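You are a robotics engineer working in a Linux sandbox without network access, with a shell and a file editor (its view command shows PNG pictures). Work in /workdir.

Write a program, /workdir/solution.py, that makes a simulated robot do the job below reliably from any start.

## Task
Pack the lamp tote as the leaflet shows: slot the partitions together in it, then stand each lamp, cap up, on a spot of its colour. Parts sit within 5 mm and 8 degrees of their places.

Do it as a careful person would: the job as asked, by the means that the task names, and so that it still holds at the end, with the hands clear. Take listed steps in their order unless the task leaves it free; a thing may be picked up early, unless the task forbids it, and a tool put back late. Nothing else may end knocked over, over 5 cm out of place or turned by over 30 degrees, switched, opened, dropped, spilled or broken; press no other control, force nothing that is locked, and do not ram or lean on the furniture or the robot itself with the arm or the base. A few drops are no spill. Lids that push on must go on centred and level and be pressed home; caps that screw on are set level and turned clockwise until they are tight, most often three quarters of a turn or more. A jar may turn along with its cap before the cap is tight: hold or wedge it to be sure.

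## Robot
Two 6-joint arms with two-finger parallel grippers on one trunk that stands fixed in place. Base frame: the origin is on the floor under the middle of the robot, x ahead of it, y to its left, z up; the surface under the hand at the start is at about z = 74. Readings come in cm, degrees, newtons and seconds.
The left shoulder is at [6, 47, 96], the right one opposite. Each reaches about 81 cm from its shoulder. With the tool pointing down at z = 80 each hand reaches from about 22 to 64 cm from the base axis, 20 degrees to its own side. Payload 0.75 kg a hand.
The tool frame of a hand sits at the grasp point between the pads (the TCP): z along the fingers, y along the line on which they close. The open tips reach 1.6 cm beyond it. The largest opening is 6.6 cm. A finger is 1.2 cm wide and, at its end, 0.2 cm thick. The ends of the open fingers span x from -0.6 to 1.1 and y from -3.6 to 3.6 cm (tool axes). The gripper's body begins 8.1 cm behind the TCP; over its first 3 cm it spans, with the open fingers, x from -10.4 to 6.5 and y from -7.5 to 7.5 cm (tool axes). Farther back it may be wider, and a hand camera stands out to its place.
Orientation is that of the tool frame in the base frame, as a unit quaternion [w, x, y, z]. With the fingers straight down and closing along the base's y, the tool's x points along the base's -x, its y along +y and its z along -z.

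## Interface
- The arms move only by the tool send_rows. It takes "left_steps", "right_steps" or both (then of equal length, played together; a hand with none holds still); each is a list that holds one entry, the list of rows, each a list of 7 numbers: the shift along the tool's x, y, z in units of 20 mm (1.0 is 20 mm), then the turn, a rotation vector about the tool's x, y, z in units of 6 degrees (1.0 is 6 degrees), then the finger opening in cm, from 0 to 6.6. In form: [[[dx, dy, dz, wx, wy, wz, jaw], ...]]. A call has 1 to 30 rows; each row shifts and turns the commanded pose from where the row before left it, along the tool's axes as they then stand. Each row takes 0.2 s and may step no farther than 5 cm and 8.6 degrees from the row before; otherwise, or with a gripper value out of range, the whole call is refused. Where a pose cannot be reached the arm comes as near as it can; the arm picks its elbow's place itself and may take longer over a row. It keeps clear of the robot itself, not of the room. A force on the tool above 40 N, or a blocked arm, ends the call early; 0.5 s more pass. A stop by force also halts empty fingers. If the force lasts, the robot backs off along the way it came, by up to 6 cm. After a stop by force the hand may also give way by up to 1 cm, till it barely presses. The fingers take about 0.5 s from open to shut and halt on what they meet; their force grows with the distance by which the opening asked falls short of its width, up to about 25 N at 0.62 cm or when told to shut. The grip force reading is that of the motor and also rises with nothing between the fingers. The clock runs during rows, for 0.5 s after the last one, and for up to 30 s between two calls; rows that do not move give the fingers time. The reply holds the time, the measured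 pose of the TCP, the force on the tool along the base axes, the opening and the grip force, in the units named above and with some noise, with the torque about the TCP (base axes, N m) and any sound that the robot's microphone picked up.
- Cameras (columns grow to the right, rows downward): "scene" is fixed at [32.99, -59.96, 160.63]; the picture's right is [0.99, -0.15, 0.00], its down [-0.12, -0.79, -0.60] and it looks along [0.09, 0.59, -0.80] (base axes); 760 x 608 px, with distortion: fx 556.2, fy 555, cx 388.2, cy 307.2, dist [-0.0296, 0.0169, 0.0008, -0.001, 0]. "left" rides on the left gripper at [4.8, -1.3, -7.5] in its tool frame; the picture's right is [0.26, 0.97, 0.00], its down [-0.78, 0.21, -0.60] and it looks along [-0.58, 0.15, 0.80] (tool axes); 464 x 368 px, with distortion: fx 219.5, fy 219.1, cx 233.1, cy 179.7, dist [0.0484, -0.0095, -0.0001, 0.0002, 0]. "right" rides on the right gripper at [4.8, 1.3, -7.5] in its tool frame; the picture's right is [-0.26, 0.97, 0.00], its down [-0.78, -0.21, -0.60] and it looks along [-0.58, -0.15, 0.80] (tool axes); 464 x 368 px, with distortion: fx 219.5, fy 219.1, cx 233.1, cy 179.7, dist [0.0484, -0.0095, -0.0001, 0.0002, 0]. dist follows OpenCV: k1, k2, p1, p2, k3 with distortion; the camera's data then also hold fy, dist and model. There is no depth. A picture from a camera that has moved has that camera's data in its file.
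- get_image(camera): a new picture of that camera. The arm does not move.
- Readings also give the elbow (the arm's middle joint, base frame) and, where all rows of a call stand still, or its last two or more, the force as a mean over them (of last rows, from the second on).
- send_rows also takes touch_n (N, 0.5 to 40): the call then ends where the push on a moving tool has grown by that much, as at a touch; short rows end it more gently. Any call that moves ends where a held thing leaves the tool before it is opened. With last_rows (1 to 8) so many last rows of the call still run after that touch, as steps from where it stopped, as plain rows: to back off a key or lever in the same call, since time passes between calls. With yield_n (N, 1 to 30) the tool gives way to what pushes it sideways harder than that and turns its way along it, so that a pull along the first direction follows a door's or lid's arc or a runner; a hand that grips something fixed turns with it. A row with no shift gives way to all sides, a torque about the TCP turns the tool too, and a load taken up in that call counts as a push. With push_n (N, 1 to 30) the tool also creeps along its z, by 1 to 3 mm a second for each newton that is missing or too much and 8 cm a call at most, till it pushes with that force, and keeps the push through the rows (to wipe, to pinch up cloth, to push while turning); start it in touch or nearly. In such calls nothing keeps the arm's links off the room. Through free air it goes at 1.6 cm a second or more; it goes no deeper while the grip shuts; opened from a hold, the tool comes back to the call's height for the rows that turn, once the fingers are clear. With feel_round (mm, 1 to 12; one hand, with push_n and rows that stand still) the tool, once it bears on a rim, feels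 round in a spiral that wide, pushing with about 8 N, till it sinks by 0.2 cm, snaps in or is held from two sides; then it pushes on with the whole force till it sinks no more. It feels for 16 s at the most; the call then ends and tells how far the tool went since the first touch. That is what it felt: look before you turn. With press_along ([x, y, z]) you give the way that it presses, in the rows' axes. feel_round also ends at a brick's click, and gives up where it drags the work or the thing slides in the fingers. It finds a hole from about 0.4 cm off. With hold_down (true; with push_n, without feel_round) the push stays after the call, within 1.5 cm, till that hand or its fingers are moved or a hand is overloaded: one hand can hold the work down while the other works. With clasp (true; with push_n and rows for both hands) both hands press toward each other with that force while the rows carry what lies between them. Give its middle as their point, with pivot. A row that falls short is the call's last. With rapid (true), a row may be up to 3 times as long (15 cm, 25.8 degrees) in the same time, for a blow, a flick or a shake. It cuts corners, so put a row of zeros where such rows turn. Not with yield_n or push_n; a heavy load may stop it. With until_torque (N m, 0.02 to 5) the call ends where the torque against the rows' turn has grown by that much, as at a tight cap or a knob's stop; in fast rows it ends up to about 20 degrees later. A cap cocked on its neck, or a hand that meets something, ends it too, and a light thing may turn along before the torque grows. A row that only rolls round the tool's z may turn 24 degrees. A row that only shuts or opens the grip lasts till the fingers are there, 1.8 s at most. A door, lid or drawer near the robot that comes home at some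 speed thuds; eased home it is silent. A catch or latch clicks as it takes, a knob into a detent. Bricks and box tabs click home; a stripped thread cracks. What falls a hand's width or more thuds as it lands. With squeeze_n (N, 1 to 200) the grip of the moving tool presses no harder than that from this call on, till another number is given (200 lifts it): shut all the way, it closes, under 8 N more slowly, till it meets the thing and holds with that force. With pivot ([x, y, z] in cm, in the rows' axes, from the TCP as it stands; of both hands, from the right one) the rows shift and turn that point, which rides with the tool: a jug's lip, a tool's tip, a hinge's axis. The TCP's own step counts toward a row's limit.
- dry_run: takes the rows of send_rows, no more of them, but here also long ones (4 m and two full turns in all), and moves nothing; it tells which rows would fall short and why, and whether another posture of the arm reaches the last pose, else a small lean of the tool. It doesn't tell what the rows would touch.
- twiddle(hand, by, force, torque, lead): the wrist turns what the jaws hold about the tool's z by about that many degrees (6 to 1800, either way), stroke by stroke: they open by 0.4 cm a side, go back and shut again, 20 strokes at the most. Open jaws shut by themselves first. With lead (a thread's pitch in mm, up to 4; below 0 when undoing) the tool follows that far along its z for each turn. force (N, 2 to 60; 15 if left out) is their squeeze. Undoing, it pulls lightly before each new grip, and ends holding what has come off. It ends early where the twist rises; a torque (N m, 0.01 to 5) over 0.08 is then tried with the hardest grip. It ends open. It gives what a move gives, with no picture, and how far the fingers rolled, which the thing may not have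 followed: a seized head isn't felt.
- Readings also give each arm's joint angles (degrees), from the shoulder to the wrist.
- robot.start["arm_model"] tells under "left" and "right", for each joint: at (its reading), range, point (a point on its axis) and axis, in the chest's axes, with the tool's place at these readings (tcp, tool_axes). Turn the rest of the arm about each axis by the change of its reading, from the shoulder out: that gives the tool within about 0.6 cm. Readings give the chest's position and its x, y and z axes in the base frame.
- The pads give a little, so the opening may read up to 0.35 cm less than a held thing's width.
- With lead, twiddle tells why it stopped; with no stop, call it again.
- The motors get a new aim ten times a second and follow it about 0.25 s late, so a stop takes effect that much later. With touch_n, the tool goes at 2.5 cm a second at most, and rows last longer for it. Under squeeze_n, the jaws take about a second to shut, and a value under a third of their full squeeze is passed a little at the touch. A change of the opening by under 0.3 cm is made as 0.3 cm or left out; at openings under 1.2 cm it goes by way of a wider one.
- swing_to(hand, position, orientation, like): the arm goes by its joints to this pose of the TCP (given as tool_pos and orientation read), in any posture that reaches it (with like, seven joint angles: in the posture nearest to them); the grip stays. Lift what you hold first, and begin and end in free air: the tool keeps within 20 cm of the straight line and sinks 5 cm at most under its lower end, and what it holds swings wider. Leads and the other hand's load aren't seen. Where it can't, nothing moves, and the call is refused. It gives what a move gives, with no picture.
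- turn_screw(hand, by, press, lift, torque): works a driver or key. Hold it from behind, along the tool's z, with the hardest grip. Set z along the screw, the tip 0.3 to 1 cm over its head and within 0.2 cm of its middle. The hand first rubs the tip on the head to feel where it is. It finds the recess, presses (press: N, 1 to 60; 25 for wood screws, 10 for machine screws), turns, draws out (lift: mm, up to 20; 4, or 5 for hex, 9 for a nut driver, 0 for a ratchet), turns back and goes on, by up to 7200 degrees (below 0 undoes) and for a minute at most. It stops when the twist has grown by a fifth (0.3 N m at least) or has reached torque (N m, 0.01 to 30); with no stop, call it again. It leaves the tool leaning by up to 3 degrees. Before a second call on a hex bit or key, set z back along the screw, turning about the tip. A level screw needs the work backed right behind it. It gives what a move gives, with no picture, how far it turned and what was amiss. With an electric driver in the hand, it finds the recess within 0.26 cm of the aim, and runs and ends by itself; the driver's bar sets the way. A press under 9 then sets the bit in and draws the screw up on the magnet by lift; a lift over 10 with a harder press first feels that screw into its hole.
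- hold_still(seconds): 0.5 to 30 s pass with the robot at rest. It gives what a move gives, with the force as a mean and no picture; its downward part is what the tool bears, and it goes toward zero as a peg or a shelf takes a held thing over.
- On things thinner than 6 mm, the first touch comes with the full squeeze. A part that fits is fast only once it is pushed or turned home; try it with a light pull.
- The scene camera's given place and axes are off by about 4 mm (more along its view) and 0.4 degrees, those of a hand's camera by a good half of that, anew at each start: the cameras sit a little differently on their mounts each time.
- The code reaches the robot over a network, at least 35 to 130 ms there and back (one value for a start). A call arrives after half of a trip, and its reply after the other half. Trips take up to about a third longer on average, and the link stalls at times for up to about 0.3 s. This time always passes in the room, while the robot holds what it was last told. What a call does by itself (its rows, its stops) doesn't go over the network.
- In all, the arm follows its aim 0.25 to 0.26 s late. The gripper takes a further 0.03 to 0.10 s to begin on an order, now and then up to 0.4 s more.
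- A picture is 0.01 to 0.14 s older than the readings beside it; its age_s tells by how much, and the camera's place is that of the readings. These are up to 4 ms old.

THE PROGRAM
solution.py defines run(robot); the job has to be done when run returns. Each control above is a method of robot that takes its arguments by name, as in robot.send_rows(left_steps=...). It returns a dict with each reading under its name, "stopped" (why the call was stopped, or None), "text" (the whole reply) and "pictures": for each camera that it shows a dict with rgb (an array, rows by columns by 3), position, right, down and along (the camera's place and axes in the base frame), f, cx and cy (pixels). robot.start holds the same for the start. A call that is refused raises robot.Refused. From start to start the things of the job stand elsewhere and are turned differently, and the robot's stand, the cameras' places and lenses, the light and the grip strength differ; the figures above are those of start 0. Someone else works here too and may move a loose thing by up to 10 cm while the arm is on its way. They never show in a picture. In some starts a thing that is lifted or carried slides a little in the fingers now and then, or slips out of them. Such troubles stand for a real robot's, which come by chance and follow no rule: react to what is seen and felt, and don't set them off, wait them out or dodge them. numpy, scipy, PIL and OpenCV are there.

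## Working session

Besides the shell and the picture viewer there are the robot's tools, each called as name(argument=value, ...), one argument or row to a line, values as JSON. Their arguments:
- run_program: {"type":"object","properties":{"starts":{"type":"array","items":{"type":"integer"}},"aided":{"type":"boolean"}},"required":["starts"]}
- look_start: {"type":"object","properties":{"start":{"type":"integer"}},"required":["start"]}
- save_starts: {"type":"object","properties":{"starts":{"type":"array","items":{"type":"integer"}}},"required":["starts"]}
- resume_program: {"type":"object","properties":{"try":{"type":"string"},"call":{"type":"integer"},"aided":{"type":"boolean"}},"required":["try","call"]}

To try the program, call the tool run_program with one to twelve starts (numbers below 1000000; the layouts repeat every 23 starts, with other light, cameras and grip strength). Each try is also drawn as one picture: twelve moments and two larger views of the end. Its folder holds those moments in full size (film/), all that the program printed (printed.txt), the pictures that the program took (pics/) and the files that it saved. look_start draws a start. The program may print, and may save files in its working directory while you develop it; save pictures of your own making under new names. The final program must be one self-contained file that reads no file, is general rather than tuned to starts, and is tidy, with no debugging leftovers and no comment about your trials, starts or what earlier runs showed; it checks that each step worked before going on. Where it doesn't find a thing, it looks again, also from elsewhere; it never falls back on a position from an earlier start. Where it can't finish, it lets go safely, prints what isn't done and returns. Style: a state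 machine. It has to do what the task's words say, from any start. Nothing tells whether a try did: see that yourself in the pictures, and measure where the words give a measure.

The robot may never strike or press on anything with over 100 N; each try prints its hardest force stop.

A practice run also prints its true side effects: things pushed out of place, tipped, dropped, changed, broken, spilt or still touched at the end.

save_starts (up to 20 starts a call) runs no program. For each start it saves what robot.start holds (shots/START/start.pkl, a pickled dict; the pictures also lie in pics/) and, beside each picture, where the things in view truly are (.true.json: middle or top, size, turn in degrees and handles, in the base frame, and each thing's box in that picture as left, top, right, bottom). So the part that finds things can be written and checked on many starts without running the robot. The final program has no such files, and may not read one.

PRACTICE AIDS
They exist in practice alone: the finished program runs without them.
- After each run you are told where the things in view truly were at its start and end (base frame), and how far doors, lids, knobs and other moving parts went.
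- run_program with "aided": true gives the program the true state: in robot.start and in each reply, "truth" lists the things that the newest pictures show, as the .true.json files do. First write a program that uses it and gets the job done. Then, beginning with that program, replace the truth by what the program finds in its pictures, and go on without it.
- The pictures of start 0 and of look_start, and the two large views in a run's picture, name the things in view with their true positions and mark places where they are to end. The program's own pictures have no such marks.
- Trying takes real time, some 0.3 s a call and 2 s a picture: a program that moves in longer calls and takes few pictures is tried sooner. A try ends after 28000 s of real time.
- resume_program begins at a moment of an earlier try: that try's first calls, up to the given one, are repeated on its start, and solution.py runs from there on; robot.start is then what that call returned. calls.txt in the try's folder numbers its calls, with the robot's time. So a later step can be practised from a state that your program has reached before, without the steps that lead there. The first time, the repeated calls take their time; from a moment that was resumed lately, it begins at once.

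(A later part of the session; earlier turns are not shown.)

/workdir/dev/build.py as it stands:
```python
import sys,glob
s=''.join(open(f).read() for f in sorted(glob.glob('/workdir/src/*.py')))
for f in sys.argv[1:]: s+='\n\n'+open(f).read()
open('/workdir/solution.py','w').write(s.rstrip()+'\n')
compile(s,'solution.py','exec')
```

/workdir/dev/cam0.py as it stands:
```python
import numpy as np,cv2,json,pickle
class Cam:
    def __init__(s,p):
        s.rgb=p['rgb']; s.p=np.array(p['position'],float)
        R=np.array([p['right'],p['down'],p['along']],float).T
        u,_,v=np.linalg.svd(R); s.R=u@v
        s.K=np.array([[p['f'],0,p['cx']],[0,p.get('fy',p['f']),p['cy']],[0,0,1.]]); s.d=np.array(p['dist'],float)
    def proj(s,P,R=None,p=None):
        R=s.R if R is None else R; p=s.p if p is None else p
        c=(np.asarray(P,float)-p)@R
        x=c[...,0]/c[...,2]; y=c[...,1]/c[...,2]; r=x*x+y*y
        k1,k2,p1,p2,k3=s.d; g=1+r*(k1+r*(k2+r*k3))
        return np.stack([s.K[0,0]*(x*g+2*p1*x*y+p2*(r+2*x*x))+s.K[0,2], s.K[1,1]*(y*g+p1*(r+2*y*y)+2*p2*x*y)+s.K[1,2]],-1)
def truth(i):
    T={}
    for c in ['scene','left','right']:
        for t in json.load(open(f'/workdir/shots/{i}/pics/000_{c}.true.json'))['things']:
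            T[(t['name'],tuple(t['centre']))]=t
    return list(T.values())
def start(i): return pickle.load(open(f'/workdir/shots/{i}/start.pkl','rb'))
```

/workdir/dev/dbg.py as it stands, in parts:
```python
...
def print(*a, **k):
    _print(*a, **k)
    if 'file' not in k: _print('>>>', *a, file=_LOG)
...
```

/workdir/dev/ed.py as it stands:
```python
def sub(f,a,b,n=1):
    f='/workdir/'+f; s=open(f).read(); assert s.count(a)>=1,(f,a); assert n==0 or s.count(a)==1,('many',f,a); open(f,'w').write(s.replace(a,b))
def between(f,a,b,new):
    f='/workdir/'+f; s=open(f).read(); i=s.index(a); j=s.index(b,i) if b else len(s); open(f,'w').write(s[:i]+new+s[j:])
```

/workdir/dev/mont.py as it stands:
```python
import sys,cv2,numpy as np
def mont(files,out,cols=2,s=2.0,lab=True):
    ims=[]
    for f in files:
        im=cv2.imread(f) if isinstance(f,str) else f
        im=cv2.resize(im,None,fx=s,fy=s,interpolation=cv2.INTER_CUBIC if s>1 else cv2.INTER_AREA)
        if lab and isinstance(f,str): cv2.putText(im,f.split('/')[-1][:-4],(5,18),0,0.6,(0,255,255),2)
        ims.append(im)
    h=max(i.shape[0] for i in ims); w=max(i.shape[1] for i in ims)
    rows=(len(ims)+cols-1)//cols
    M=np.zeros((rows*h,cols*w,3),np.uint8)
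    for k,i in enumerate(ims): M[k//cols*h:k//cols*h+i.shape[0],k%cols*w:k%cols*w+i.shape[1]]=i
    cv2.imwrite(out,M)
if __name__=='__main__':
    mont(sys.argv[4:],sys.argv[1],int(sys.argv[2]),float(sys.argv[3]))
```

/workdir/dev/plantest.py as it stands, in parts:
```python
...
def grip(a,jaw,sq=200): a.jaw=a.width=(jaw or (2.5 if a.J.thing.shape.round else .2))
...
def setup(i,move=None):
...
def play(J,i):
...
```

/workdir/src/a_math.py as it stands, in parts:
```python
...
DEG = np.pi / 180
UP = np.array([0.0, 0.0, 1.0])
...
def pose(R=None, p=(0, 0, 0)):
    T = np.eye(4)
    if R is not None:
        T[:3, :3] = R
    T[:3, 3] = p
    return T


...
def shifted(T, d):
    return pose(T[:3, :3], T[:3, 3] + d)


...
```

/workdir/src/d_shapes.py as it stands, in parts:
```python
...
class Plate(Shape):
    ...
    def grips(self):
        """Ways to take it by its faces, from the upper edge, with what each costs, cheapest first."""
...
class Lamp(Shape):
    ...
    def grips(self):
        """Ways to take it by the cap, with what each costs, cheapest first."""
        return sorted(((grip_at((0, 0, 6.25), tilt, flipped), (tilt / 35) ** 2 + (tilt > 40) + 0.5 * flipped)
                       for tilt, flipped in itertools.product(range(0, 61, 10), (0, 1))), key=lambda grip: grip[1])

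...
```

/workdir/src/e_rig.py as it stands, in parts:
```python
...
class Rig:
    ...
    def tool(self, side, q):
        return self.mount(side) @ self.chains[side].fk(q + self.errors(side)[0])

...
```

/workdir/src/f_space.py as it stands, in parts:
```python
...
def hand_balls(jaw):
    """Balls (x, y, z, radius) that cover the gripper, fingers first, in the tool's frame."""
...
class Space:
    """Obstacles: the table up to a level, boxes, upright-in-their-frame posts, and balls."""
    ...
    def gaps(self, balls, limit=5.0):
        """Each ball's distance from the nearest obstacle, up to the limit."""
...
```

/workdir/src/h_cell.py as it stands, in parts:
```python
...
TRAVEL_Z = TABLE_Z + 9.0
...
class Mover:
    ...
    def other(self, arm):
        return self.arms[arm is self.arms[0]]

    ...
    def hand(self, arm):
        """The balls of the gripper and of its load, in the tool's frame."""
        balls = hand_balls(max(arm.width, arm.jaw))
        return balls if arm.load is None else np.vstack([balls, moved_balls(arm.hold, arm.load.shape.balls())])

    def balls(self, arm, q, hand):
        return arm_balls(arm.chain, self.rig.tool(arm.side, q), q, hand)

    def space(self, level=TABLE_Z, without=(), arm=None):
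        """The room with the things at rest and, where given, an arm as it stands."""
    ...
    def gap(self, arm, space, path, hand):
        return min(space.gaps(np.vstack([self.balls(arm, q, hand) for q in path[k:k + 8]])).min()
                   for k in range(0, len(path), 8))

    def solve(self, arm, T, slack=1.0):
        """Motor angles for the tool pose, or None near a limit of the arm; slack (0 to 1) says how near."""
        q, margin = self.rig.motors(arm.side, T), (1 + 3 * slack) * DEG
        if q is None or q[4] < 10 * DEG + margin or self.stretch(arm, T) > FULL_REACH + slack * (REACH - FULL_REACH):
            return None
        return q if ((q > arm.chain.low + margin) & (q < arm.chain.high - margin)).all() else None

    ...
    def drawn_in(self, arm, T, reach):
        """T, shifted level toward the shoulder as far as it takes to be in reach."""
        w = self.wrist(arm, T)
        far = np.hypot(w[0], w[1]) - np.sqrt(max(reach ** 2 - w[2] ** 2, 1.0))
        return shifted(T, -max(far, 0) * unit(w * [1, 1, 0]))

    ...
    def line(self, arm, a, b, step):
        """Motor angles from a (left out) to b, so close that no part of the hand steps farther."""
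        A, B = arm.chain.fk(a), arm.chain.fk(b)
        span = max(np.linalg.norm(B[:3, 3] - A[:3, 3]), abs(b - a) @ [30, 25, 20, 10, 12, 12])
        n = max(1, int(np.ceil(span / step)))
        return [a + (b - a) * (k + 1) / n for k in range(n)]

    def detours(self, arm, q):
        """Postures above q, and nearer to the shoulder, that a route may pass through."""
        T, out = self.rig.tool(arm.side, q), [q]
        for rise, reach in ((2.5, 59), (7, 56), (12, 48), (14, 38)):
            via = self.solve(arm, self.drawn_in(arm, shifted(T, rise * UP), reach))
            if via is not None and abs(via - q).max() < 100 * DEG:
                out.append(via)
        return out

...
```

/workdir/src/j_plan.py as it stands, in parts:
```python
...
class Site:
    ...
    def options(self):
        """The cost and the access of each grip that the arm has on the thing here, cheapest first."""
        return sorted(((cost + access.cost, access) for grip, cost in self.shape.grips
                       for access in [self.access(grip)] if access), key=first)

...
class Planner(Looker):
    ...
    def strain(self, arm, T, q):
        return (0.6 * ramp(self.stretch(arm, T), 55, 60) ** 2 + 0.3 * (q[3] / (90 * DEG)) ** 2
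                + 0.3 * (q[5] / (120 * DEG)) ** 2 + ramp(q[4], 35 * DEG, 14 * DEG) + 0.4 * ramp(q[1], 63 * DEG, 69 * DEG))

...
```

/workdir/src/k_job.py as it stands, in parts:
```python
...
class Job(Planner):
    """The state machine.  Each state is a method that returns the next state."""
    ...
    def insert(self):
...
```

```bash
cd /workdir; cat src/c_view.py; cat dev/lib.py dev/chk.py dev/tr.py
```

```text
# ---------------------------------------------------------------- pictures

COLOURS = ['red', 'yellow', 'green', 'blue', 'white']
MAT_RGB = np.array([93.0, 116.0, 99.0])
# Weights on red, green and blue for the contrasts that outlines are looked for in.
BRIGHT = np.array([1.0, 1.0, 1.0]) / 3
NOT_MAT = np.array([1.0, -2.0, 1.0])
BROWN = np.array([1.0, -0.3, -0.7])
PAINT = np.array([[0.6, -0.5, -0.1], [0.4, 0.2, -0.6], [-0.7, 0.9, -0.2], [-0.4, -0.3, 0.7],
                  [0.9, -1.0, 0.7]])
# A finger as two convex pieces: tool x, distance from the pad, tool z.
FINGER = [np.array([[0.55, 0, 1.6], [-0.55, 0, 1.6], [0.55, 0.22, 1.6], [-0.55, 0.22, 1.6],
                    [1.5, 0.4, -3.9], [2.0, 2.4, -5.7], [-2.9, 0.5, -5.8], [-2.9, 2.4, -5.8]]),
          np.array([[x, y, z] for y in (0.4, 2.4) for x, z in
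                    ((1.4, -3.7), (2.5, -4.4), (2.95, -5.1), (2.9, -5.8), (2.0, -6.9), (-2.0, -6.9))])]


def ramp(x, a, b):
    return np.clip((x - a) / (b - a), 0, 1)


class View:
    """A picture, balanced on the green mat, with its lens and the camera's pose T."""

    def __init__(self, picture, gain=None):
        self.K = np.array([[picture['f'], 0, picture['cx']],
                           [0, picture.get('fy', picture['f']), picture['cy']], [0, 0, 1.0]])
        self.dist = np.array(picture.get('dist', np.zeros(5)), float)
        u, _, v = np.linalg.svd(np.array([picture['right'], picture['down'], picture['along']]).T)
        self.T = pose(u @ v, picture['position'])
        rgb = cv2.GaussianBlur(np.asarray(picture['rgb'], np.float32)[..., :3], (0, 0), 0.7)
        self.size = np.array(rgb.shape[1::-1])
        log = np.log(rgb + 4)
        green = log[..., 1] - (log[..., 0] + log[..., 2]) / 2
        mat = (green > 0.11) & (green < 0.33) & (abs(log[..., 0] - log[..., 2]) < 0.3) & (rgb[..., 1] > 55)
        if mat.mean() > 0.04:
            gain = MAT_RGB / np.median(rgb[mat], axis=0)
        self.gain = np.ones(3) if gain is None else gain
        self.rgb = rgb * self.gain.astype(np.float32)
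        self.blocked = np.zeros(rgb.shape[:2], np.uint8)
        self.doubt = spread(0.5, 0.5)
        self._kinds = None

    def project(self, P):
        """Pixels of world points; points behind or far beside the lens fall outside the picture."""
        c = (np.asarray(P, float) - self.T[:3, 3]) @ self.T[:3, :3]
        z = np.maximum(c[..., 2], 1e-3)
        x, y = c[..., 0] / z, c[..., 1] / z
        r = np.minimum(x * x + y * y, 2.5)
        k1, k2, p1, p2, k3 = self.dist[:5]
        g = 1 + r * (k1 + r * (k2 + r * k3))
        uv = np.stack([self.K[0, 0] * (x * g + p2 * r) + self.K[0, 2],
                       self.K[1, 1] * (y * g + p1 * r) + self.K[1, 2]], -1)
        near = r < 2.5
        uv[..., 0] += near * self.K[0, 0] * 2 * x * (p1 * y + p2 * x)
        uv[..., 1] += near * self.K[1, 1] * 2 * y * (p1 * y + p2 * x)
        return np.clip(uv, -2e4, 2e4)

    def on_level(self, uv, z):
        """Where the rays of these pixels meet the level z."""
        n = cv2.undistortPoints(np.asarray(uv, float).reshape(-1, 1, 2), self.K, self.dist)[:, 0]
        d = np.c_[n, np.ones(len(n))] @ self.T[:3, :3].T
        return self.T[:3, 3] + d * ((z - self.T[2, 3]) / np.minimum(d[:, 2], -1e-3))[:, None]

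    def lookup(self, image, uv):
        """The image's values at these pixels and whether each is in the picture and unblocked."""
        ij = np.rint(uv).astype(int)
        inside = (ij >= 2).all(-1) & (ij < self.size - 2).all(-1)
        i, j = np.clip(ij[..., 0], 0, self.size[0] - 1), np.clip(ij[..., 1], 0, self.size[1] - 1)
        return image[j, i], inside & (self.blocked[j, i] == 0)

    def sees(self, P):
        return self.lookup(self.blocked, self.project(P))[1]

    def block(self, corners, margin=3):
        """Mask out the picture of a convex body."""
        pairs = np.array(list(itertools.combinations(range(len(corners)), 2)))
        t = np.linspace(0, 1, 6)[:, None, None]
        P = (corners[pairs[:, 0]] * t + corners[pairs[:, 1]] * (1 - t)).reshape(-1, 3)
        P = P[(P - self.T[:3, 3]) @ self.T[:3, 2] > 0.5]
        if len(P) > 2:
            hull = cv2.convexHull(np.rint(self.project(P)).astype(np.int32))
            cv2.fillConvexPoly(self.blocked, hull, 1)
            cv2.polylines(self.blocked, [hull], True, 1, 2 * margin)

    def block_balls(self, balls):
        local = (balls[:, :3] - self.T[:3, 3]) @ self.T[:3, :3]
        for c, uv, r in zip(local, self.project(balls[:, :3]), balls[:, 3]):
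            if c[2] > 0.5 * np.linalg.norm(c) and c[2] > r:
                size = self.K[0, 0] * r * np.linalg.norm(c) / c[2] ** 2
                cv2.circle(self.blocked, tuple(np.rint(uv).astype(int).tolist()), int(size) + 2, 1, -1)

    def block_fingers(self, tool, jaw, margin=4):
        for side in (-1, 1):
            for piece in FINGER:
                self.block(apply(tool, (piece + [0, jaw / 2, 0]) * [1, side, 1]), margin)

    def kind(self, name):
        """How surely each pixel shows a paint colour, the mat, card or plain grey (0 to 1)."""
        if self._kinds is None:
            rgb = cv2.GaussianBlur(self.rgb, (0, 0), 0.7)
            log = np.log(rgb + 4)
            u, v = log[..., 0] - log[..., 1], log[..., 2] - log[..., 1]
            top, green = rgb.max(-1), -(u + v) / 2
            lit = ramp(top, 22, 36)
            plain = ramp(green, 0.14, 0.08) * ramp(abs(u - v), 0.42, 0.3)
            self._kinds = {
                'red': ramp(u, 0.5, 0.75) * ramp(u + v, 0.1, 0.35) * lit,
                'yellow': ramp(-v - 2 * u, 0.2, 0.5) * ramp(u, -0.15, -0.03) * ramp(v, -0.6, -0.8) * lit,
                'green': ramp(u, -0.4, -0.6) * ramp(v, -0.2, -0.4) * lit,
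                'blue': ramp(v - u, 0.45, 0.7) * ramp(v, 0.12, 0.28) * lit,
                'white': plain * ramp(top, 70, 105),
                'plain': plain,
                'mat': ramp(green, 0.08, 0.14) * ramp(green, 0.5, 0.36) * ramp(u, -0.03, -0.1)
                * ramp(v, 0.12, 0.02) * lit,
                'card': ramp(u - v, 0.3, 0.48) * ramp(u, 0.04, 0.13) * ramp(u + v, 0.25, 0.05)
                * ramp(-v - 2 * u, 0.65, 0.4) * lit}
        return self._kinds[name]


def propose(views, marks, places, count, apart, level=TABLE_Z):
    """The places (x, y, yaw) at which a body's marks best show their kinds, with their scores."""
    c, s = np.cos(places[:, 2:]), np.sin(places[:, 2:])
    total, seen = np.zeros(len(places)), np.zeros(len(places))
    for kind, M in marks:
        P = np.stack([places[:, :1] + c * M[:, 0] - s * M[:, 1], places[:, 1:2] + s * M[:, 0] + c * M[:, 1],
                      np.broadcast_to(level + M[:, 2], (len(places), len(M)))], -1).astype(np.float32)
        for view in views:
            value, ok = view.lookup(view.kind(kind), view.project(P))
            total += (value * ok).sum(1)
            seen += ok.sum(1)
    score = total / (seen + 0.3 * sum(len(M) for _, M in marks))
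    found = []
    while len(found) < count and score.max() > 0:
        k = score.argmax()
        found.append((flat_pose(*places[k], level), score[k]))
        score[(np.linalg.norm(places[:, :2] - places[k, :2], axis=1) < apart)
              & (abs(wrap(places[:, 2] - places[k, 2])) < 0.5)] = 0
    return found


# ---------------------------------------------------------------- fitting outlines

class Outline:
    """Sample points of a body's edges, in its own frame.

    Each has a tangent, a direction toward the side on which its contrast is higher, that
    contrast, and how far off (in pixels) such an edge is expected to be read.
    """

    def __init__(self):
        self.rows = []

    def points(self, P, tangent, inward, contrast, noise=0.5):
        P = np.atleast_2d(P)
        parts = [np.broadcast_to(x, P.shape) for x in (P, tangent, inward, contrast)]
        self.rows.append(np.hstack(parts + [np.full((len(P), 1), noise)]))

    def line(self, a, b, inward, contrast, noise=0.5, step=0.5):
        a, b = np.array(a, float), np.array(b, float)
        n = max(1, int(np.linalg.norm(b - a) / step))
        self.points(a + (b - a) * ((np.arange(n) + 0.5) / n)[:, None], unit(b - a), inward, contrast, noise)

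    def table(self):
        return np.vstack(self.rows) if self.rows else np.zeros((0, 13))


def box(T, low, high):
    return T, np.array(low, float), np.array(high, float)


def hidden(eye, P, boxes):
    """Which points one of the boxes hides from the eye."""
    out = np.zeros(len(P), bool)
    for T, low, high in boxes:
        Ti = inv(T)
        e = apply(Ti, eye)
        d = apply(Ti, P) - e
        d[abs(d) < 1e-9] = 1e-9
        a, b = (low + 0.02 - e) / d, (high - 0.02 - e) / d
        enter, leave = np.minimum(a, b).max(1), np.maximum(a, b).min(1)
        out |= (enter < leave) & (leave > 0) & (enter < 1)
    return out


class Probe:
    """A body's outline laid over a view, with the edge strength along each sample's normal."""

    STEP = 0.5

    def __init__(self, view, shape, T, boxes, reach):
        eye = view.T[:3, 3]
        S = shape.outline(apply(inv(T), eye)).table()
        P = apply(T, S[:, :3])
        keep = view.sees(P) & ~hidden(eye, P, list(boxes) + (shape.boxes(T) if shape.hides_itself else []))
        S, P = S[keep], P[keep]
        uv = view.project(P)
        along = unit(view.project(P + 0.02 * S[:, 3:6] @ T[:3, :3].T) - uv)
        normal = along[:, ::-1] * [1, -1]
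        inward = view.project(P + 0.02 * S[:, 6:9] @ T[:3, :3].T) - uv
        normal *= np.where((normal * inward).sum(1) < 0, -1, 1)[:, None]
        gradient = np.stack([((view.project(P + 0.01 * e) - uv) * normal).sum(1) / 0.01 for e in np.eye(3)], 1)
        self.J = np.hstack([np.cross(P - T[:3, 3], gradient), gradient])
        self.noise, self.uv, self.normal, self.samples, self.n = S[:, 12], uv, normal, S, len(S)
        self.s = np.arange(-reach - 1, reach + 1.01, self.STEP)
        self.strength = np.zeros((self.n, len(self.s)))
        if self.n:
            offsets = np.r_[self.s[0] - self.STEP, self.s, self.s[-1] + self.STEP]
            Q = (uv[:, None] + normal[:, None] * offsets[:, None])
            profile = sum(cv2.remap(view.rgb, (Q + t * along[:, None]).astype(np.float32), None,
                                    cv2.INTER_LINEAR, borderMode=cv2.BORDER_REPLICATE)
                          for t in (-1.2, 0, 1.2)) / 3
            value = (profile * S[:, None, 9:12]).sum(-1)
            level = profile[:, 1:-1].mean(-1) + 25
            self.strength = (value[:, 2:] - value[:, :-2]) / level * view.lookup(view.blocked, Q[:, 1:-1])[1]

    def scores(self, twists, blur):
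        """Mean edge evidence with the body moved by each twist."""
        evidence = ramp(self.strength, 0.015, 0.06).astype(np.float32)
        evidence = cv2.GaussianBlur(evidence, (0, 1), blur / self.STEP, sigmaY=0.01)
        k = np.rint((twists @ self.J.T - self.s[0]) / self.STEP).astype(int)
        ok = (k >= 0) & (k < len(self.s))
        return (evidence[np.arange(self.n), np.clip(k, 0, len(self.s) - 1)] * ok).mean(1)

    def matches(self, width):
        """Offset of the likeliest edge on each normal, and how clear it is (0 to 1)."""
        D = self.strength
        peak = (D[:, 1:-1] >= D[:, :-2]) & (D[:, 1:-1] > D[:, 2:]) & (D[:, 1:-1] > 0.018)
        merit = peak * np.minimum(D[:, 1:-1], 0.1) * np.exp(-0.5 * (self.s[1:-1] / width) ** 2)
        k, i = merit.argmax(1) + 1, np.arange(self.n)
        a, b, c = D[i, k - 1], D[i, k], D[i, k + 1]
        fine = np.clip(0.5 * (a - c) / np.minimum(a - 2 * b + c, -1e-9), -0.5, 0.5)
        return self.s[k] + fine * self.STEP, (merit.max(1) > 0) * ramp(b, 0.01, 0.05)


class Fit:
    """The pose T of a body that best lays its outline on the edges in some views.

    cov is the doubt of the first guess as a twist.  With private set, each camera may also be off
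    by its view's doubt.  share is the part of the outline in sight that found its edge.
    """

    CORRELATED = 8.0

    def __init__(self, views, shape, guess, cov, boxes=(), private=False, search=True):
        self.views, self.shape, self.boxes, self.guess = views, shape, boxes, guess
        self.cov = cov + 1e-10 * np.eye(6)
        self.private = private
        self.x = np.zeros(6 + 6 * len(views))
        self.prior = np.zeros((len(self.x), len(self.x)))
        self.prior[:6, :6] = np.linalg.inv(self.cov)
        for k, view in enumerate(views):
            doubt = seen_from(view.T, view.doubt, guess[:3, 3]) * private
            self.prior[6 + 6 * k:12 + 6 * k, 6 + 6 * k:12 + 6 * k] = np.linalg.inv(doubt + 1e-12 * np.eye(6))
        if search:
            self.search()
        for width in (2.5, 1.8, 1.3, 1.1):
            self.refine(width)
        self.T = twisted(guess, self.x[:6])

    def good(self, share=0.5, hits=25):
        return self.share >= share and self.hits >= hits

    def seen_pose(self, k):
        return twisted(self.guess, self.x[:6] + self.x[6 + 6 * k:12 + 6 * k])

    def probes(self, reach):
        return [Probe(v, self.shape, self.seen_pose(k), self.boxes, reach) for k, v in enumerate(self.views)]

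    def search(self):
        """Narrow a cloud of twists drawn from the doubt down to the best supported one."""
        probes = [p for p in self.probes(14) if p.n]
        if not probes:
            return
        total = sum(p.n for p in probes)
        pixels = max(np.sqrt(np.median(((p.J @ self.cov) * p.J).sum(1))) for p in probes)
        rng = np.random.default_rng(0)
        root = np.linalg.cholesky(self.cov)
        cloud = np.vstack([np.zeros(6), rng.normal(size=(900, 6)) * 1.3])
        for scale in (0.45, 0.25, 0.14, 0.08):
            blur = float(np.clip(pixels * scale, 0.6, 3.0))
            score = sum(p.scores(cloud @ root.T, blur) * p.n for p in probes) / total
            best = cloud[np.argsort(0.003 * (cloud ** 2).sum(1) - score)[:25]]
            cloud = np.vstack([best, np.repeat(best, 16, 0) + rng.normal(size=(400, 6)) * scale])
        self.x[:6] = root @ best[0]

    def refine(self, width):
        probes = self.probes(2.5 * width)
        J, found, clear, noise = np.zeros((0, len(self.x))), [], [], []
        for k, probe in enumerate(probes):
            rows = np.zeros((probe.n, len(self.x)))
            rows[:, :6] = rows[:, 6 + 6 * k:12 + 6 * k] = probe.J
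            offset, weight = probe.matches(width)
            J, found = np.vstack([J, rows]), np.r_[found, offset]
            clear, noise = np.r_[clear, weight], np.r_[noise, probe.noise]
        step = np.zeros(len(self.x))
        for _ in range(5):
            miss = found - J @ step
            weight = clear / (1 + (miss / (0.5 * width)) ** 2) ** 2 / noise ** 2 / self.CORRELATED
            data = J.T @ (J * weight[:, None])
            step = np.linalg.solve(data + self.prior, J.T @ (weight * found) - self.prior @ self.x)
        self.x = self.x + step
        hits = (clear > 0.2) & (abs(found - J @ step) < np.maximum(1.0, 0.08 * np.linalg.norm(J[:, 3:6], axis=1)))
        self.hits, self.seen = int(hits.sum()), len(hits)
        self.share = self.hits / max(self.seen, 1)
        self.info = data[:6, :6]
        self.pull = J[:, :6].T @ (weight * (found - J @ step))
        self.doubt = np.linalg.inv(data + self.prior)[:6, :6]


import pickle,glob,sys,json,time
sys.path.insert(0,'/workdir/dev')
from mont import mont
for _f in sorted(glob.glob('/workdir/src/*.py')): exec(compile(open(_f).read(),_f,'exec'))
np.set_printoptions(precision=3,suppress=True,linewidth=200)
def draw(view,items,s=2,boxes=(),blocked=True,gamma=0.75,im=None):
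    if im is not None: blocked=False
    else: im=cv2.resize((255*np.clip(view.rgb[:,:,::-1]/255,0,1)**gamma).astype(np.uint8),None,fx=s,fy=s,interpolation=cv2.INTER_CUBIC)
    if blocked:
        cs,_=cv2.findContours(cv2.resize(view.blocked,None,fx=s,fy=s,interpolation=cv2.INTER_NEAREST),cv2.RETR_LIST,cv2.CHAIN_APPROX_NONE)
        cv2.drawContours(im,cs,-1,(255,200,0),1)
    for shape,T in items:
        p=Probe(view,shape,T,boxes,3)
        if not p.n: continue
        o,c=p.matches(1.1)
        for uv,a,b in zip(p.uv,o,c):
            cv2.circle(im,tuple(np.rint(((uv+.5)*s-.5)*16).astype(int).tolist()),int(8*s),(255,0,255) if (b>.2 and abs(a)<1) else (0,255,255),-1,cv2.LINE_AA,4)
    return im
def loadV(d):
    out=[]
    for x in d:
        v=View.__new__(View); v.__dict__=dict(x); v.rgb=v.rgb.astype(np.float32); out.append(v)
    return out
def tp(t): return flat_pose(t['centre'][0],t['centre'][1],t['yaw']*DEG)
def rect(v,o,ex,ey,xr,yr,s=40,step=1):
    X,Y=np.meshgrid(np.arange(xr[0],xr[1],1/s),np.arange(yr[1],yr[0],-1/s))
    uv=v.project(np.array(o)+X[...,None]*ex+Y[...,None]*ey).astype(np.float32)
    im=cv2.remap((255*np.clip(v.rgb[:,:,::-1]/255,0,1)**.75).astype(np.uint8),uv,None,cv2.INTER_CUBIC)
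    for x in np.arange(np.ceil(xr[0]),xr[1],step):
        for y in np.arange(np.ceil(yr[0]),yr[1],step):
            cv2.circle(im,(int(round((x-xr[0])*s)),int(round((yr[1]-y)*s))),2 if x==0 or y==0 else 1,(255,0,255) if x%5==0 or y%5==0 else (0,255,255),-1)
    return im
ALL = [TOTE, LEAFLET, LONG, SHORT] + HOLDERS + LAMPS
class Replay:
    class Refused(Exception): pass
    def __init__(s,run):
        d=glob.glob('/workdir/runs/%03d_*'%run if isinstance(run,int) else '/workdir/runs/'+run)[0]; s.dir=d
        s.start=pickle.load(open(d+'/start.pkl','rb')); s.rec=[]; f=open(d+'/views.pkl','rb')
        while True:
            try: s.rec.append(pickle.load(f))
            except Exception: break
    def view(s,n):
        r=s.rec[n]; v=View.__new__(View); v.__dict__=dict(r['view']); v._kinds=None
        v.rgb=cv2.GaussianBlur(cv2.imdecode(r['png'],1).astype(np.float32),(0,0),.7)*v.gain.astype(np.float32); v.blocked=cv2.imdecode(r['blocked'],0); v.truth=r['truth']; return v
    def job(s,n):
        st=s.rec[n]['state']; J=Job(s); J.rig.x,J.rig.P,J.mat=st['x'].copy(),st['P'].copy(),st['mat'].copy()
        J.things=[J.tote if k==0 else Thing(ALL[k],T,None,cov) for k,T,b,cov in st['things']]
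        for t,(k,T,b,cov) in zip(J.things,st['things']): t.base=None if b is None else J.things[b]
        for a,d in zip(J.arms,st['arms']):
            a.q,a.width,a.jaw,a.hold=d['q'],d['width'],d['jaw'],d['hold']; a.load=None if d['load'] is None else J.things[d['load']]
        return J
    def show(s,n,sc=2,after=False):
        J=s.job(min(n+after,len(s.rec)-1)); v=s.view(n); im=draw(v,[],sc)
        for t in J.things:
            im=draw(v,[(t.shape,J.where(t))],sc,J.screens([t]),im=im)
        cv2.putText(im,'v%d %s'%(n,v.side),(5,20),0,.7,(255,255,255),2); return im
"""errors of the packed things by the last truth of each"""
import sys; sys.path.insert(0,'/workdir/dev')
from lib import *
def errs(truth):
    tote=[t for t in truth if 'tote' in t['name']]
    if not tote: return {}
    T=tp(tote[0]); out={}
    for k,g in enumerate(g for s in STEPS for g in s):
        w=g.shape.name.split()[0]; c=apply(T@g.T,[0,0,g.shape.HEIGHT/2])
        ts=[t for t in truth if t['name'].startswith(w) and np.linalg.norm(c-t['centre'])<2]
        if ts:
            t=ts[0]; d=T[:3,:3].T@(t['centre']-c); a=0 if g.shape.round else wrap(2*(t['yaw']*DEG-flat_of(T@g.T)[2]))/2/DEG
            out[k]=(w[:2],d,a,t['tilt'])
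    return out
def line(e): return ' '.join('%s(%.1f,%.1f%s%s)'%(w,d[0],d[1],'' if w not in('sh','lo') else ' %.0fd'%a,' t%d'%t if t>1 else '') for w,d,a,t in (e[k] for k in sorted(e)))
if __name__=='__main__':
  for run in sys.argv[1:]:
    r=Replay(run.split(':')[0]); e={}
    for n,x in enumerate(r.rec):
        new=errs(x['truth'] or []); e.update(new)
        if ':' in run and int(run.split(':')[1])<=n<=int(run.split(':')[2]): print(n,x['view']['side'][0],line(new))
    print(run,len(e),'max %.2f %.0f'%(max(np.linalg.norm(v[1]) for v in e.values()),max(max(abs(v[2]),v[3]) for v in e.values())),line(e))
import sys
L=open('/workdir/runs/%s/log.txt'%sys.argv[1]).read().split('\n')
b,a=(int(sys.argv[2]),int(sys.argv[3])) if len(sys.argv)>2 else (8,6)
last=-1
for i,l in enumerate(L):
    if l.startswith('>>> Trouble'):
        if i-b>last+1: print('...')
        for k in range(max(i-b,last+1),min(i+a+1,len(L))): print(L[k][:170]); last=k
```

```bash
cd /workdir; cat > tmp/t21.py <<'E'
import sys; sys.path.insert(0,'/workdir/dev')
from plantest import *
J=setup(21)
ho=Job.hand_over
def hand_over(self):
    try: return ho(self)
    except Trouble:
        giver,thing=self.carrier,self.thing; taker=self.other(giver); grip,place=self.onward[2:]
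        q=self.solve(taker,place@grip@self.BACK_OFF)
        sp=self.space(TRAVEL_Z,arm=giver); h=self.hand(taker)
        print('place',place[:3,3],'goal gap',self.gap(taker,sp,[q],h),'start gap',self.gap(taker,sp,[taker.q],h), 'q',q/DEG,taker.q/DEG)
        g=sp.gaps(self.balls(taker,q,h)); print(np.argsort(g)[:6],np.sort(g)[:6])
        for d in self.detours(taker,q): print(self.gap(taker,sp,[d],h), self.gap(taker,sp,self.line(taker,d,q,2.5),h))
        for b in (5,7,9,12): 
            qq=self.solve(taker,place@grip@pose(None,-b*UP)); print(b, None if qq is None else self.gap(taker,sp,[qq],h))
        raise
hand_over.__name__='hand_over'
Job.hand_over=hand_over
play(J,21)
E
OMP_NUM_THREADS=1 python tmp/t21.py
```

```text
place [30.     9.2   85.934] goal gap -1.5048573549268993 start gap 0.5999999999999801 q [45.28  13.743 96.024 15.738 66.992 99.507] [35.005 49.469 52.235  5.727 86.532 34.246]
[42 43 47 39 38 40] [-1.505 -1.505  0.791  1.529  1.749  1.749]
-1.5048573549268993 -1.5048573549268993
-2.392901551821079 -2.1545421660279196
-0.04094572397147678 -2.3513621695254936
1.5587254939946487 -2.3160651376373487
5.0 -1.858332168350627
5 -1.5048573549268993
7 -1.8312898559118898
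9 -1.1459555022728227
12 0.9965458159292822
21 9s/3 | lo L(-10.2,3.5)20 >L(-10.2,3.5)20:0.1 | sh R(-4.8,3.5)30f ~[30.  9.] >L(1.8,3.5)10:0.1 | sh R(-4.8,3.5)40 TROUBLE hand_over there is no free way for the left arm
```

```bash
cd /workdir; cat dev/ed.py; python - <<'E'
import sys; sys.path.insert(0,'dev')
from ed import *
between('j_plan',"            q = {arm: self.solve(arm, T @ grip) for arm, grip in grips.items()}","        return None\n\n" if False else "                return cost, T\n", "") if False else None
E
```

```text
def sub(f,a,b,n=1):
    f='/workdir/'+f; s=open(f).read(); assert s.count(a)>=1,(f,a); assert n==0 or s.count(a)==1,('many',f,a); open(f,'w').write(s.replace(a,b))
def between(f,a,b,new):
    f='/workdir/'+f; s=open(f).read(); i=s.index(a); j=s.index(b,i) if b else len(s); open(f,'w').write(s[:i]+new+s[j:])
```

```bash
cd /workdir; python - <<'E'
import sys; sys.path.insert(0,'dev')
from ed import *
between('src/j_plan.py',"            q = {arm: self.solve(arm, T @ grip) for arm, grip in grips.items()}",None,'''            near, back = ({arm: self.solve(arm, T @ grip @ way) for arm, grip in grips.items()}
                          for way in (np.eye(4), self.BACK_OFF))
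            if all(near[arm] is not None and back[arm] is not None for arm in grips):
                options.append((risk + sum(self.strain(arm, T @ grips[arm], near[arm]) for arm in grips), T, near, back))
        space, hand = self.space(TRAVEL_Z), hand_balls(thing.shape.JAW)
        for cost, T, *postures in sorted(options, key=first):
            a, b = (np.vstack([self.balls(arm, q[arm], hand) for q in postures]) for arm in grips)
            if space.gaps(np.vstack([a, b])).min() > 1.5 and Space(0, balls=a).gaps(b).min() > 0.8:
                return cost, T
        return None


''')
sub('src/h_cell.py','''        """Postures above q, and nearer to the shoulder, that a route may pass through."""
        T, out = self.rig.tool(arm.side, q), [q]
        for rise, reach in ((2.5, 59), (7, 56), (12, 48), (14, 38)):
            via = self.solve(arm, self.drawn_in(arm, shifted(T, rise * UP), reach))
''','''        """Postures above q, nearer to the shoulder or drawn back along the tool, that a route may pass through."""
        T, out = self.rig.tool(arm.side, q), [q]
        above = [self.drawn_in(arm, shifted(T, rise * UP), reach) for rise, reach in ((2.5, 59), (7, 56), (12, 48), (14, 38))]
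        for via in (self.solve(arm, tool) for tool in above + [T @ pose(None, -9 * UP)]):
''')
E
(OMP_NUM_THREADS=1 python dev/plantest.py 21 0 1 2 3 4 5 6 7 8 9 10 > tmp/pa.txt &  OMP_NUM_THREADS=1 python dev/plantest.py 11 12 13 14 15 16 17 18 19 20 22 > tmp/pb.txt; wait); cat tmp/pa.txt tmp/pb.txt | sed 's/>[LR][^ ]*:/>/g' | cut -c1-420
```

```text
21 16s/4 | lo L(-10.2,3.5)20 >0.1 | sh R(-4.8,3.5)30f ~[30.  9.] >0.1 | sh R(-3.0,3.5)30f ~[30.  9.] >0.2 | sh R(-3.0,3.5)20 >0.9 | sh R(-2.4,3.5)10 >0.1 | re L0 >0.0 | re R0 _[29. -8.] | re L10 >0.0 | ye L30 >0.3 | ye L20 >0.0 | gr R20 >0.3 | gr L10 >0.0 | bl L20 >0.1 | bl L10 >0.0 | wh L30 >0.4 | wh L20 >0.1
0 13s/2 | lo L(-11.4,3.5)20 >0.2 | sh R(-2.4,3.5)20 >0.3 | sh R(-4.8,3.5)20f ~[30. -8.] >0.3 | sh R(-2.4,3.5)10 >0.1 | sh R(-3.0,3.5)0 >0.0 | re R30 >0.3 | re L20 >0.0 | ye L10 >0.0 | ye L0 >0.0 | gr L10 >0.3 | gr R10 >0.0 | bl L20 >0.0 | bl R10 >0.0 | wh L30 >0.4 | wh R10 >0.0
1 15s/3 | lo R(-12.6,3.5)40 ~[28.  9.] >0.1 | sh R(-4.8,3.5)30f ~[28. -9.] >0.1 | sh R(-4.8,3.5)20f ~[28. -9.] >0.2 | sh R(-2.4,3.5)30 >1.1 | sh R(-3.0,3.5)10 >0.3 | re L30 >0.3 | re L10 >0.0 | ye L10 >0.0 | ye L0 >0.0 | gr L30 >0.3 | gr L10 >0.0 | bl L20 >0.3 | bl L10 >0.3 | wh R40 >0.7 | wh L30 >0.2
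2 10s/2 | lo R(-10.2,3.5)20 >0.3 | sh R(-2.4,3.5)10 >0.1 | sh R(-4.2,3.5)20f ~[28. -9.] >0.6 | sh R(2.4,3.5)0 >0.1 | sh R(2.4,3.5)0 >0.1 | re R20 >0.4 | re L10 >0.0 | ye L10 >0.1 | ye L0 >0.0 | gr R0 >0.2 | gr L10 >0.0 | bl L20 >0.1 | bl R0 >0.0 | wh L30 >0.4 | wh R0 >0.0
3 10s/2 | lo L(-10.2,3.5)30 >0.2 | sh R(-3.0,3.5)20 >1.0 | sh R(-4.8,3.5)20f ~[33. -4.] >0.4 | sh R(-2.4,3.5)10 >0.1 | sh R(-3.0,3.5)0 >0.1 | re R40 >0.2 | re L10 >0.0 | ye L20 >0.0 | ye L10 >0.0 | gr R20 >0.1 | gr L10 >0.2 | bl L20 >0.3 | bl R10 >0.0 | wh L40 >1.7 | wh L0 _[30. -1.] | wh R0 >0.0
4 7s/1 | lo R(-5.4,3.5)10 >0.1 | sh R(-3.0,3.5)0 >0.1 | sh R(2.4,3.5)0 >0.0 | sh R(2.4,3.5)0 >0.0 | sh R(2.4,3.5)0 >0.0 | re R0 >0.2 | re L0 >0.1 | ye L10 >0.0 | ye R0 >0.1 | gr L20 >0.1 | gr R0 >0.0 | bl R20 >0.3 | bl R0 >0.0 | wh R0 >0.0 | wh L0 _[26. -3.] | wh R0 >0.0
5 7s/1 | lo R(-0.6,3.5)0 >0.0 | sh R(-3.0,3.5)0 >0.1 | sh R(2.4,3.5)0 >0.1 | sh R(2.4,3.5)0 >0.0 | sh R(2.4,3.5)0 >0.0 | re L10 >0.0 | re R0 >0.0 | ye L20 >0.0 | ye L10 >0.1 | gr L20 >0.2 | gr R0 >0.0 | bl R0 >0.0 | bl R0 >0.0 | wh R0 >0.0 | wh L0 _[26. -3.] | wh R0 >0.0
6 15s/3 | lo L(-10.2,3.5)20 >0.1 | sh R(-4.8,3.5)20f ~[30.  6.] >0.3 | sh R(-4.8,3.5)20f ~[30.  3.] >0.2 | sh R(-3.0,3.5)10 >0.4 | sh R(-4.8,3.5)20f ~[30.  3.] >0.2 | re L50f >0.4 | re L0 >0.0 | ye L30 >0.3 | ye L0 >0.0 | gr L30 >0.4 | gr R30 >0.1 | bl L20 >0.2 | bl L10 >0.1 | wh L30 >0.6 | wh L20 >0.3
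7 10s/2 | lo L(-6.6,3.5)20 >0.1 | sh R(-2.4,3.5)20 >0.4 | sh R(-4.8,3.5)30f ~[ 30. -16.] >0.1 | sh R(-3.0,3.5)10 >0.1 | sh R(-3.0,3.5)0 >0.0 | re L0 >0.0 | re L0 >0.0 | ye L10 >0.0 | ye L0 >0.0 | gr L10 >0.2 | gr R10 >0.2 | bl L20 >0.1 | bl R10 >0.3 | wh L30 >0.4 | wh R10 >0.0
8 9s/2 | lo R(-5.4,3.5)10 >0.1 | sh R(-3.0,3.5)10 >0.4 | sh R(-3.0,3.5)0 >0.1 | sh R(2.4,3.5)0 >0.1 | sh R(2.4,3.5)0 >0.0 | re R20 >0.0 | re L20 >0.0 | ye L10 >0.0 | ye L0 >0.0 | gr L10 >0.1 | gr R0 >0.0 | bl R0 >0.0 | bl R0 >0.0 | wh R50 >0.4 | wh L40 >1.6
9 10s/1 | lo L(-12.6,4.0)30 ~[28. -0.] >0.1 | sh R(-3.0,3.5)0 >0.1 | sh R(-3.0,3.5)0 >0.0 | sh R(-2.4,4.0)30 >1.2 | sh R(-3.0,3.5)10 >0.2 | re R0 >0.0 | re L0 _[29. -1.] | re R0 >0.0 | ye L50 >1.0 | ye L40 >0.3 | gr R20 >0.0 | gr R10 >0.0 | bl R20 >0.3 | bl L10 >0.3 | wh L20 >0.0 | wh L10 >0.0
10 9s/1 | lo R(-4.2,3.5)20 >0.1 | sh R(-3.0,3.5)0 >0.1 | sh R(2.4,3.5)0 >0.1 | sh R(-3.0,3.5)0 >0.1 | sh R(-3.0,3.5)0 >0.0 | re L10 >0.0 | re R0 >0.1 | ye L20 >0.0 | ye L10 >0.1 | gr L30 >0.2 | gr R0 >0.0 | bl L40 >1.6 | bl R0 >0.0 | wh R20 >0.3 | wh L0 _[28. -2.] | wh R0 >0.0
11 8s/1 | lo R(-5.4,3.5)20 >0.2 | sh R(-2.4,3.5)10 >0.0 | sh R(-3.0,3.5)0 >0.0 | sh R(2.4,3.5)0 >0.0 | sh R(2.4,3.5)0 >0.0 | re R20 >0.0 | re R10 >0.0 | ye R50 >1.0 | ye L40 >1.7 | gr R20 >0.0 | gr L30 _[30. -1.] | gr R0 >0.0 | bl R0 >0.0 | bl R0 >0.0 | wh R30 >0.4 | wh L20 _[30. -1.] | wh R0 >0.0
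12 10s/1 | lo L(-10.2,3.5)20 >0.1 | sh R(-3.0,3.5)10 >0.5 | sh R(-3.0,3.5)0 >0.1 | sh R(2.4,3.5)0 >0.0 | sh R(2.4,3.5)0 >0.0 | re R20 >0.1 | re L10 >0.0 | ye L30 >0.3 | ye L20 >0.0 | gr L20 >0.0 | gr R10 >0.0 | bl L30 >0.3 | bl R0 >0.0 | wh L40 >2.2 | wh R40 >0.4
13 8s/1 | lo R(-4.2,3.5)10 >0.1 | sh R(-3.0,3.5)0 >0.1 | sh R(2.4,3.5)0 >0.0 | sh R(2.4,3.5)0 >0.0 | sh R(2.4,3.5)0 >0.0 | re R10 >0.0 | re L0 >0.0 | ye L0 >0.1 | ye R0 >0.1 | gr L20 >0.0 | gr R0 >0.0 | bl R10 >0.0 | bl R0 >0.0 | wh R30 >0.4 | wh L10 _[24. -4.] | wh R0 >0.0
14 13s/3 | lo L(-6.6,3.5)10 >0.0 | sh R(-2.4,3.5)20 >0.6 | sh R(-4.8,3.5)30f ~[28. -9.] >0.0 | sh R(-2.4,3.5)10 >0.1 | sh R(-3.0,3.5)0 >0.0 | re R40 >0.2 | re L0 >0.0 | ye L0 >0.0 | ye L0 >0.0 | gr R10 >0.1 | gr L10 >0.0 | bl L10 >0.0 | bl R0 >0.0 | wh R20 >0.0 | wh L10 >0.3
15 8s/2 | lo L(-10.2,3.5)20 >0.1 | sh R(-2.4,3.5)30 >1.1 | sh R(-3.0,3.5)10 >0.2 | sh R(-3.0,3.5)0 >0.0 | sh R(2.4,3.5)0 >0.0 | re L10 >0.0 | re L0 >0.0 | ye L10 >0.0 | ye L0 >0.0 | gr R10 >0.2 | gr L10 >0.0 | bl L20 >0.2 | bl R0 >0.2 | wh L40 >2.0 | wh L30 >0.6
16 8s/1 | lo R(-5.4,3.5)10 >0.1 | sh R(-3.0,3.5)0 >0.1 | sh R(2.4,3.5)0 >0.0 | sh R(2.4,3.5)0 >0.0 | sh R(2.4,3.5)0 >0.0 | re R0 >0.2 | re L10 >0.0 | ye L0 >0.0 | ye L10 >0.0 | gr L10 >0.3 | gr R0 >0.0 | bl R0 >0.0 | bl R0 >0.0 | wh L40 >1.7 | wh L0 _[24. -4.] | wh R0 >0.0
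17 9s/2 | lo R(-4.2,3.5)10 >0.0 | sh R(-3.0,4.0)30 >1.4 | sh R(-3.6,3.5)0 >0.2 | sh R(2.4,3.5)0 >0.1 | sh R(2.4,3.5)0 >0.1 | re R20 >0.4 | re L20 >0.3 | ye L0 >0.0 | ye L0 >0.0 | gr R0 >0.0 | gr L0 >0.0 | bl L0 >0.1 | bl R0 >0.0 | wh L20 >0.2 | wh L20 >0.0
18 9s/2 | lo R(-0.6,3.5)0 >0.0 | sh R(-2.4,3.5)10 >0.2 | sh R(-3.0,3.5)0 >0.1 | sh R(2.4,3.5)0 >0.0 | sh R(2.4,3.5)0 >0.0 | re L20 >0.1 | re R10 >0.2 | ye L0 >0.1 | ye R0 >0.0 | gr L10 >0.0 | gr R0 >0.0 | bl L20 >0.2 | bl R0 >0.0 | wh L40 >1.7 | wh R20 >0.3
19 7s/1 | lo R(-6.6,3.5)20 >0.1 | sh R(-1.8,4.0)40 >1.4 | sh R(-3.0,3.5)10 >0.5 | sh R(-2.4,3.5)10 >0.1 | sh R(-3.0,3.5)0 >0.0 | re R30 >0.2 | re L10 >0.2 | ye L20 >0.2 | ye L10 >0.2 | gr L40 >0.8 | gr R20 >0.1 | bl L40 >1.6 | bl R10 >0.1 | wh R10 >0.0 | wh L0 _[30. -1.] | wh R10 >0.0
20 12s/4 | lo R(-12.6,4.0)30/8 TOW[-8.  -1.7 -1.1] | lo R(-11.4,3.5)20 >0.2 | sh R(-2.4,3.5)10 >0.1 | sh R(-3.0,3.5)0 >0.0 | sh R(2.4,3.5)0 >0.0 | sh R(2.4,3.5)0 >0.0 | re R20 >0.1 | re R10 >0.0 | ye L30 >0.3 | ye R10 >0.0 | gr L40 >2.2 | gr R0 >0.0 | bl R0 >0.0 | bl L20 _[30. -1.] | bl R0 >0.0 | wh L20 _[30. -1.] | wh R0 >0.0 | wh L0 _[30. -1.] | wh R0 >0.0
22 7s/1 | lo L(-11.4,3.5)20 >0.1 | sh R(-3.0,4.0)20 >0.5 | sh R(-2.4,3.5)10 >0.1 | sh R(-3.0,3.5)0 >0.0 | sh R(2.4,3.5)0 >0.0 | re R20 >0.3 | re L10 >0.1 | ye R20 >0.2 | ye L10 >0.2 | gr L20 >0.3 | gr R20 >0.0 | bl L40 >1.6 | bl R10 >0.0 | wh R0 >0.0 | wh L10 _[30. -1.] | wh R0 >0.0
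```

```bash
cd /workdir; python dev/build.py dev/dbg.py
```

```text
(no output)
```

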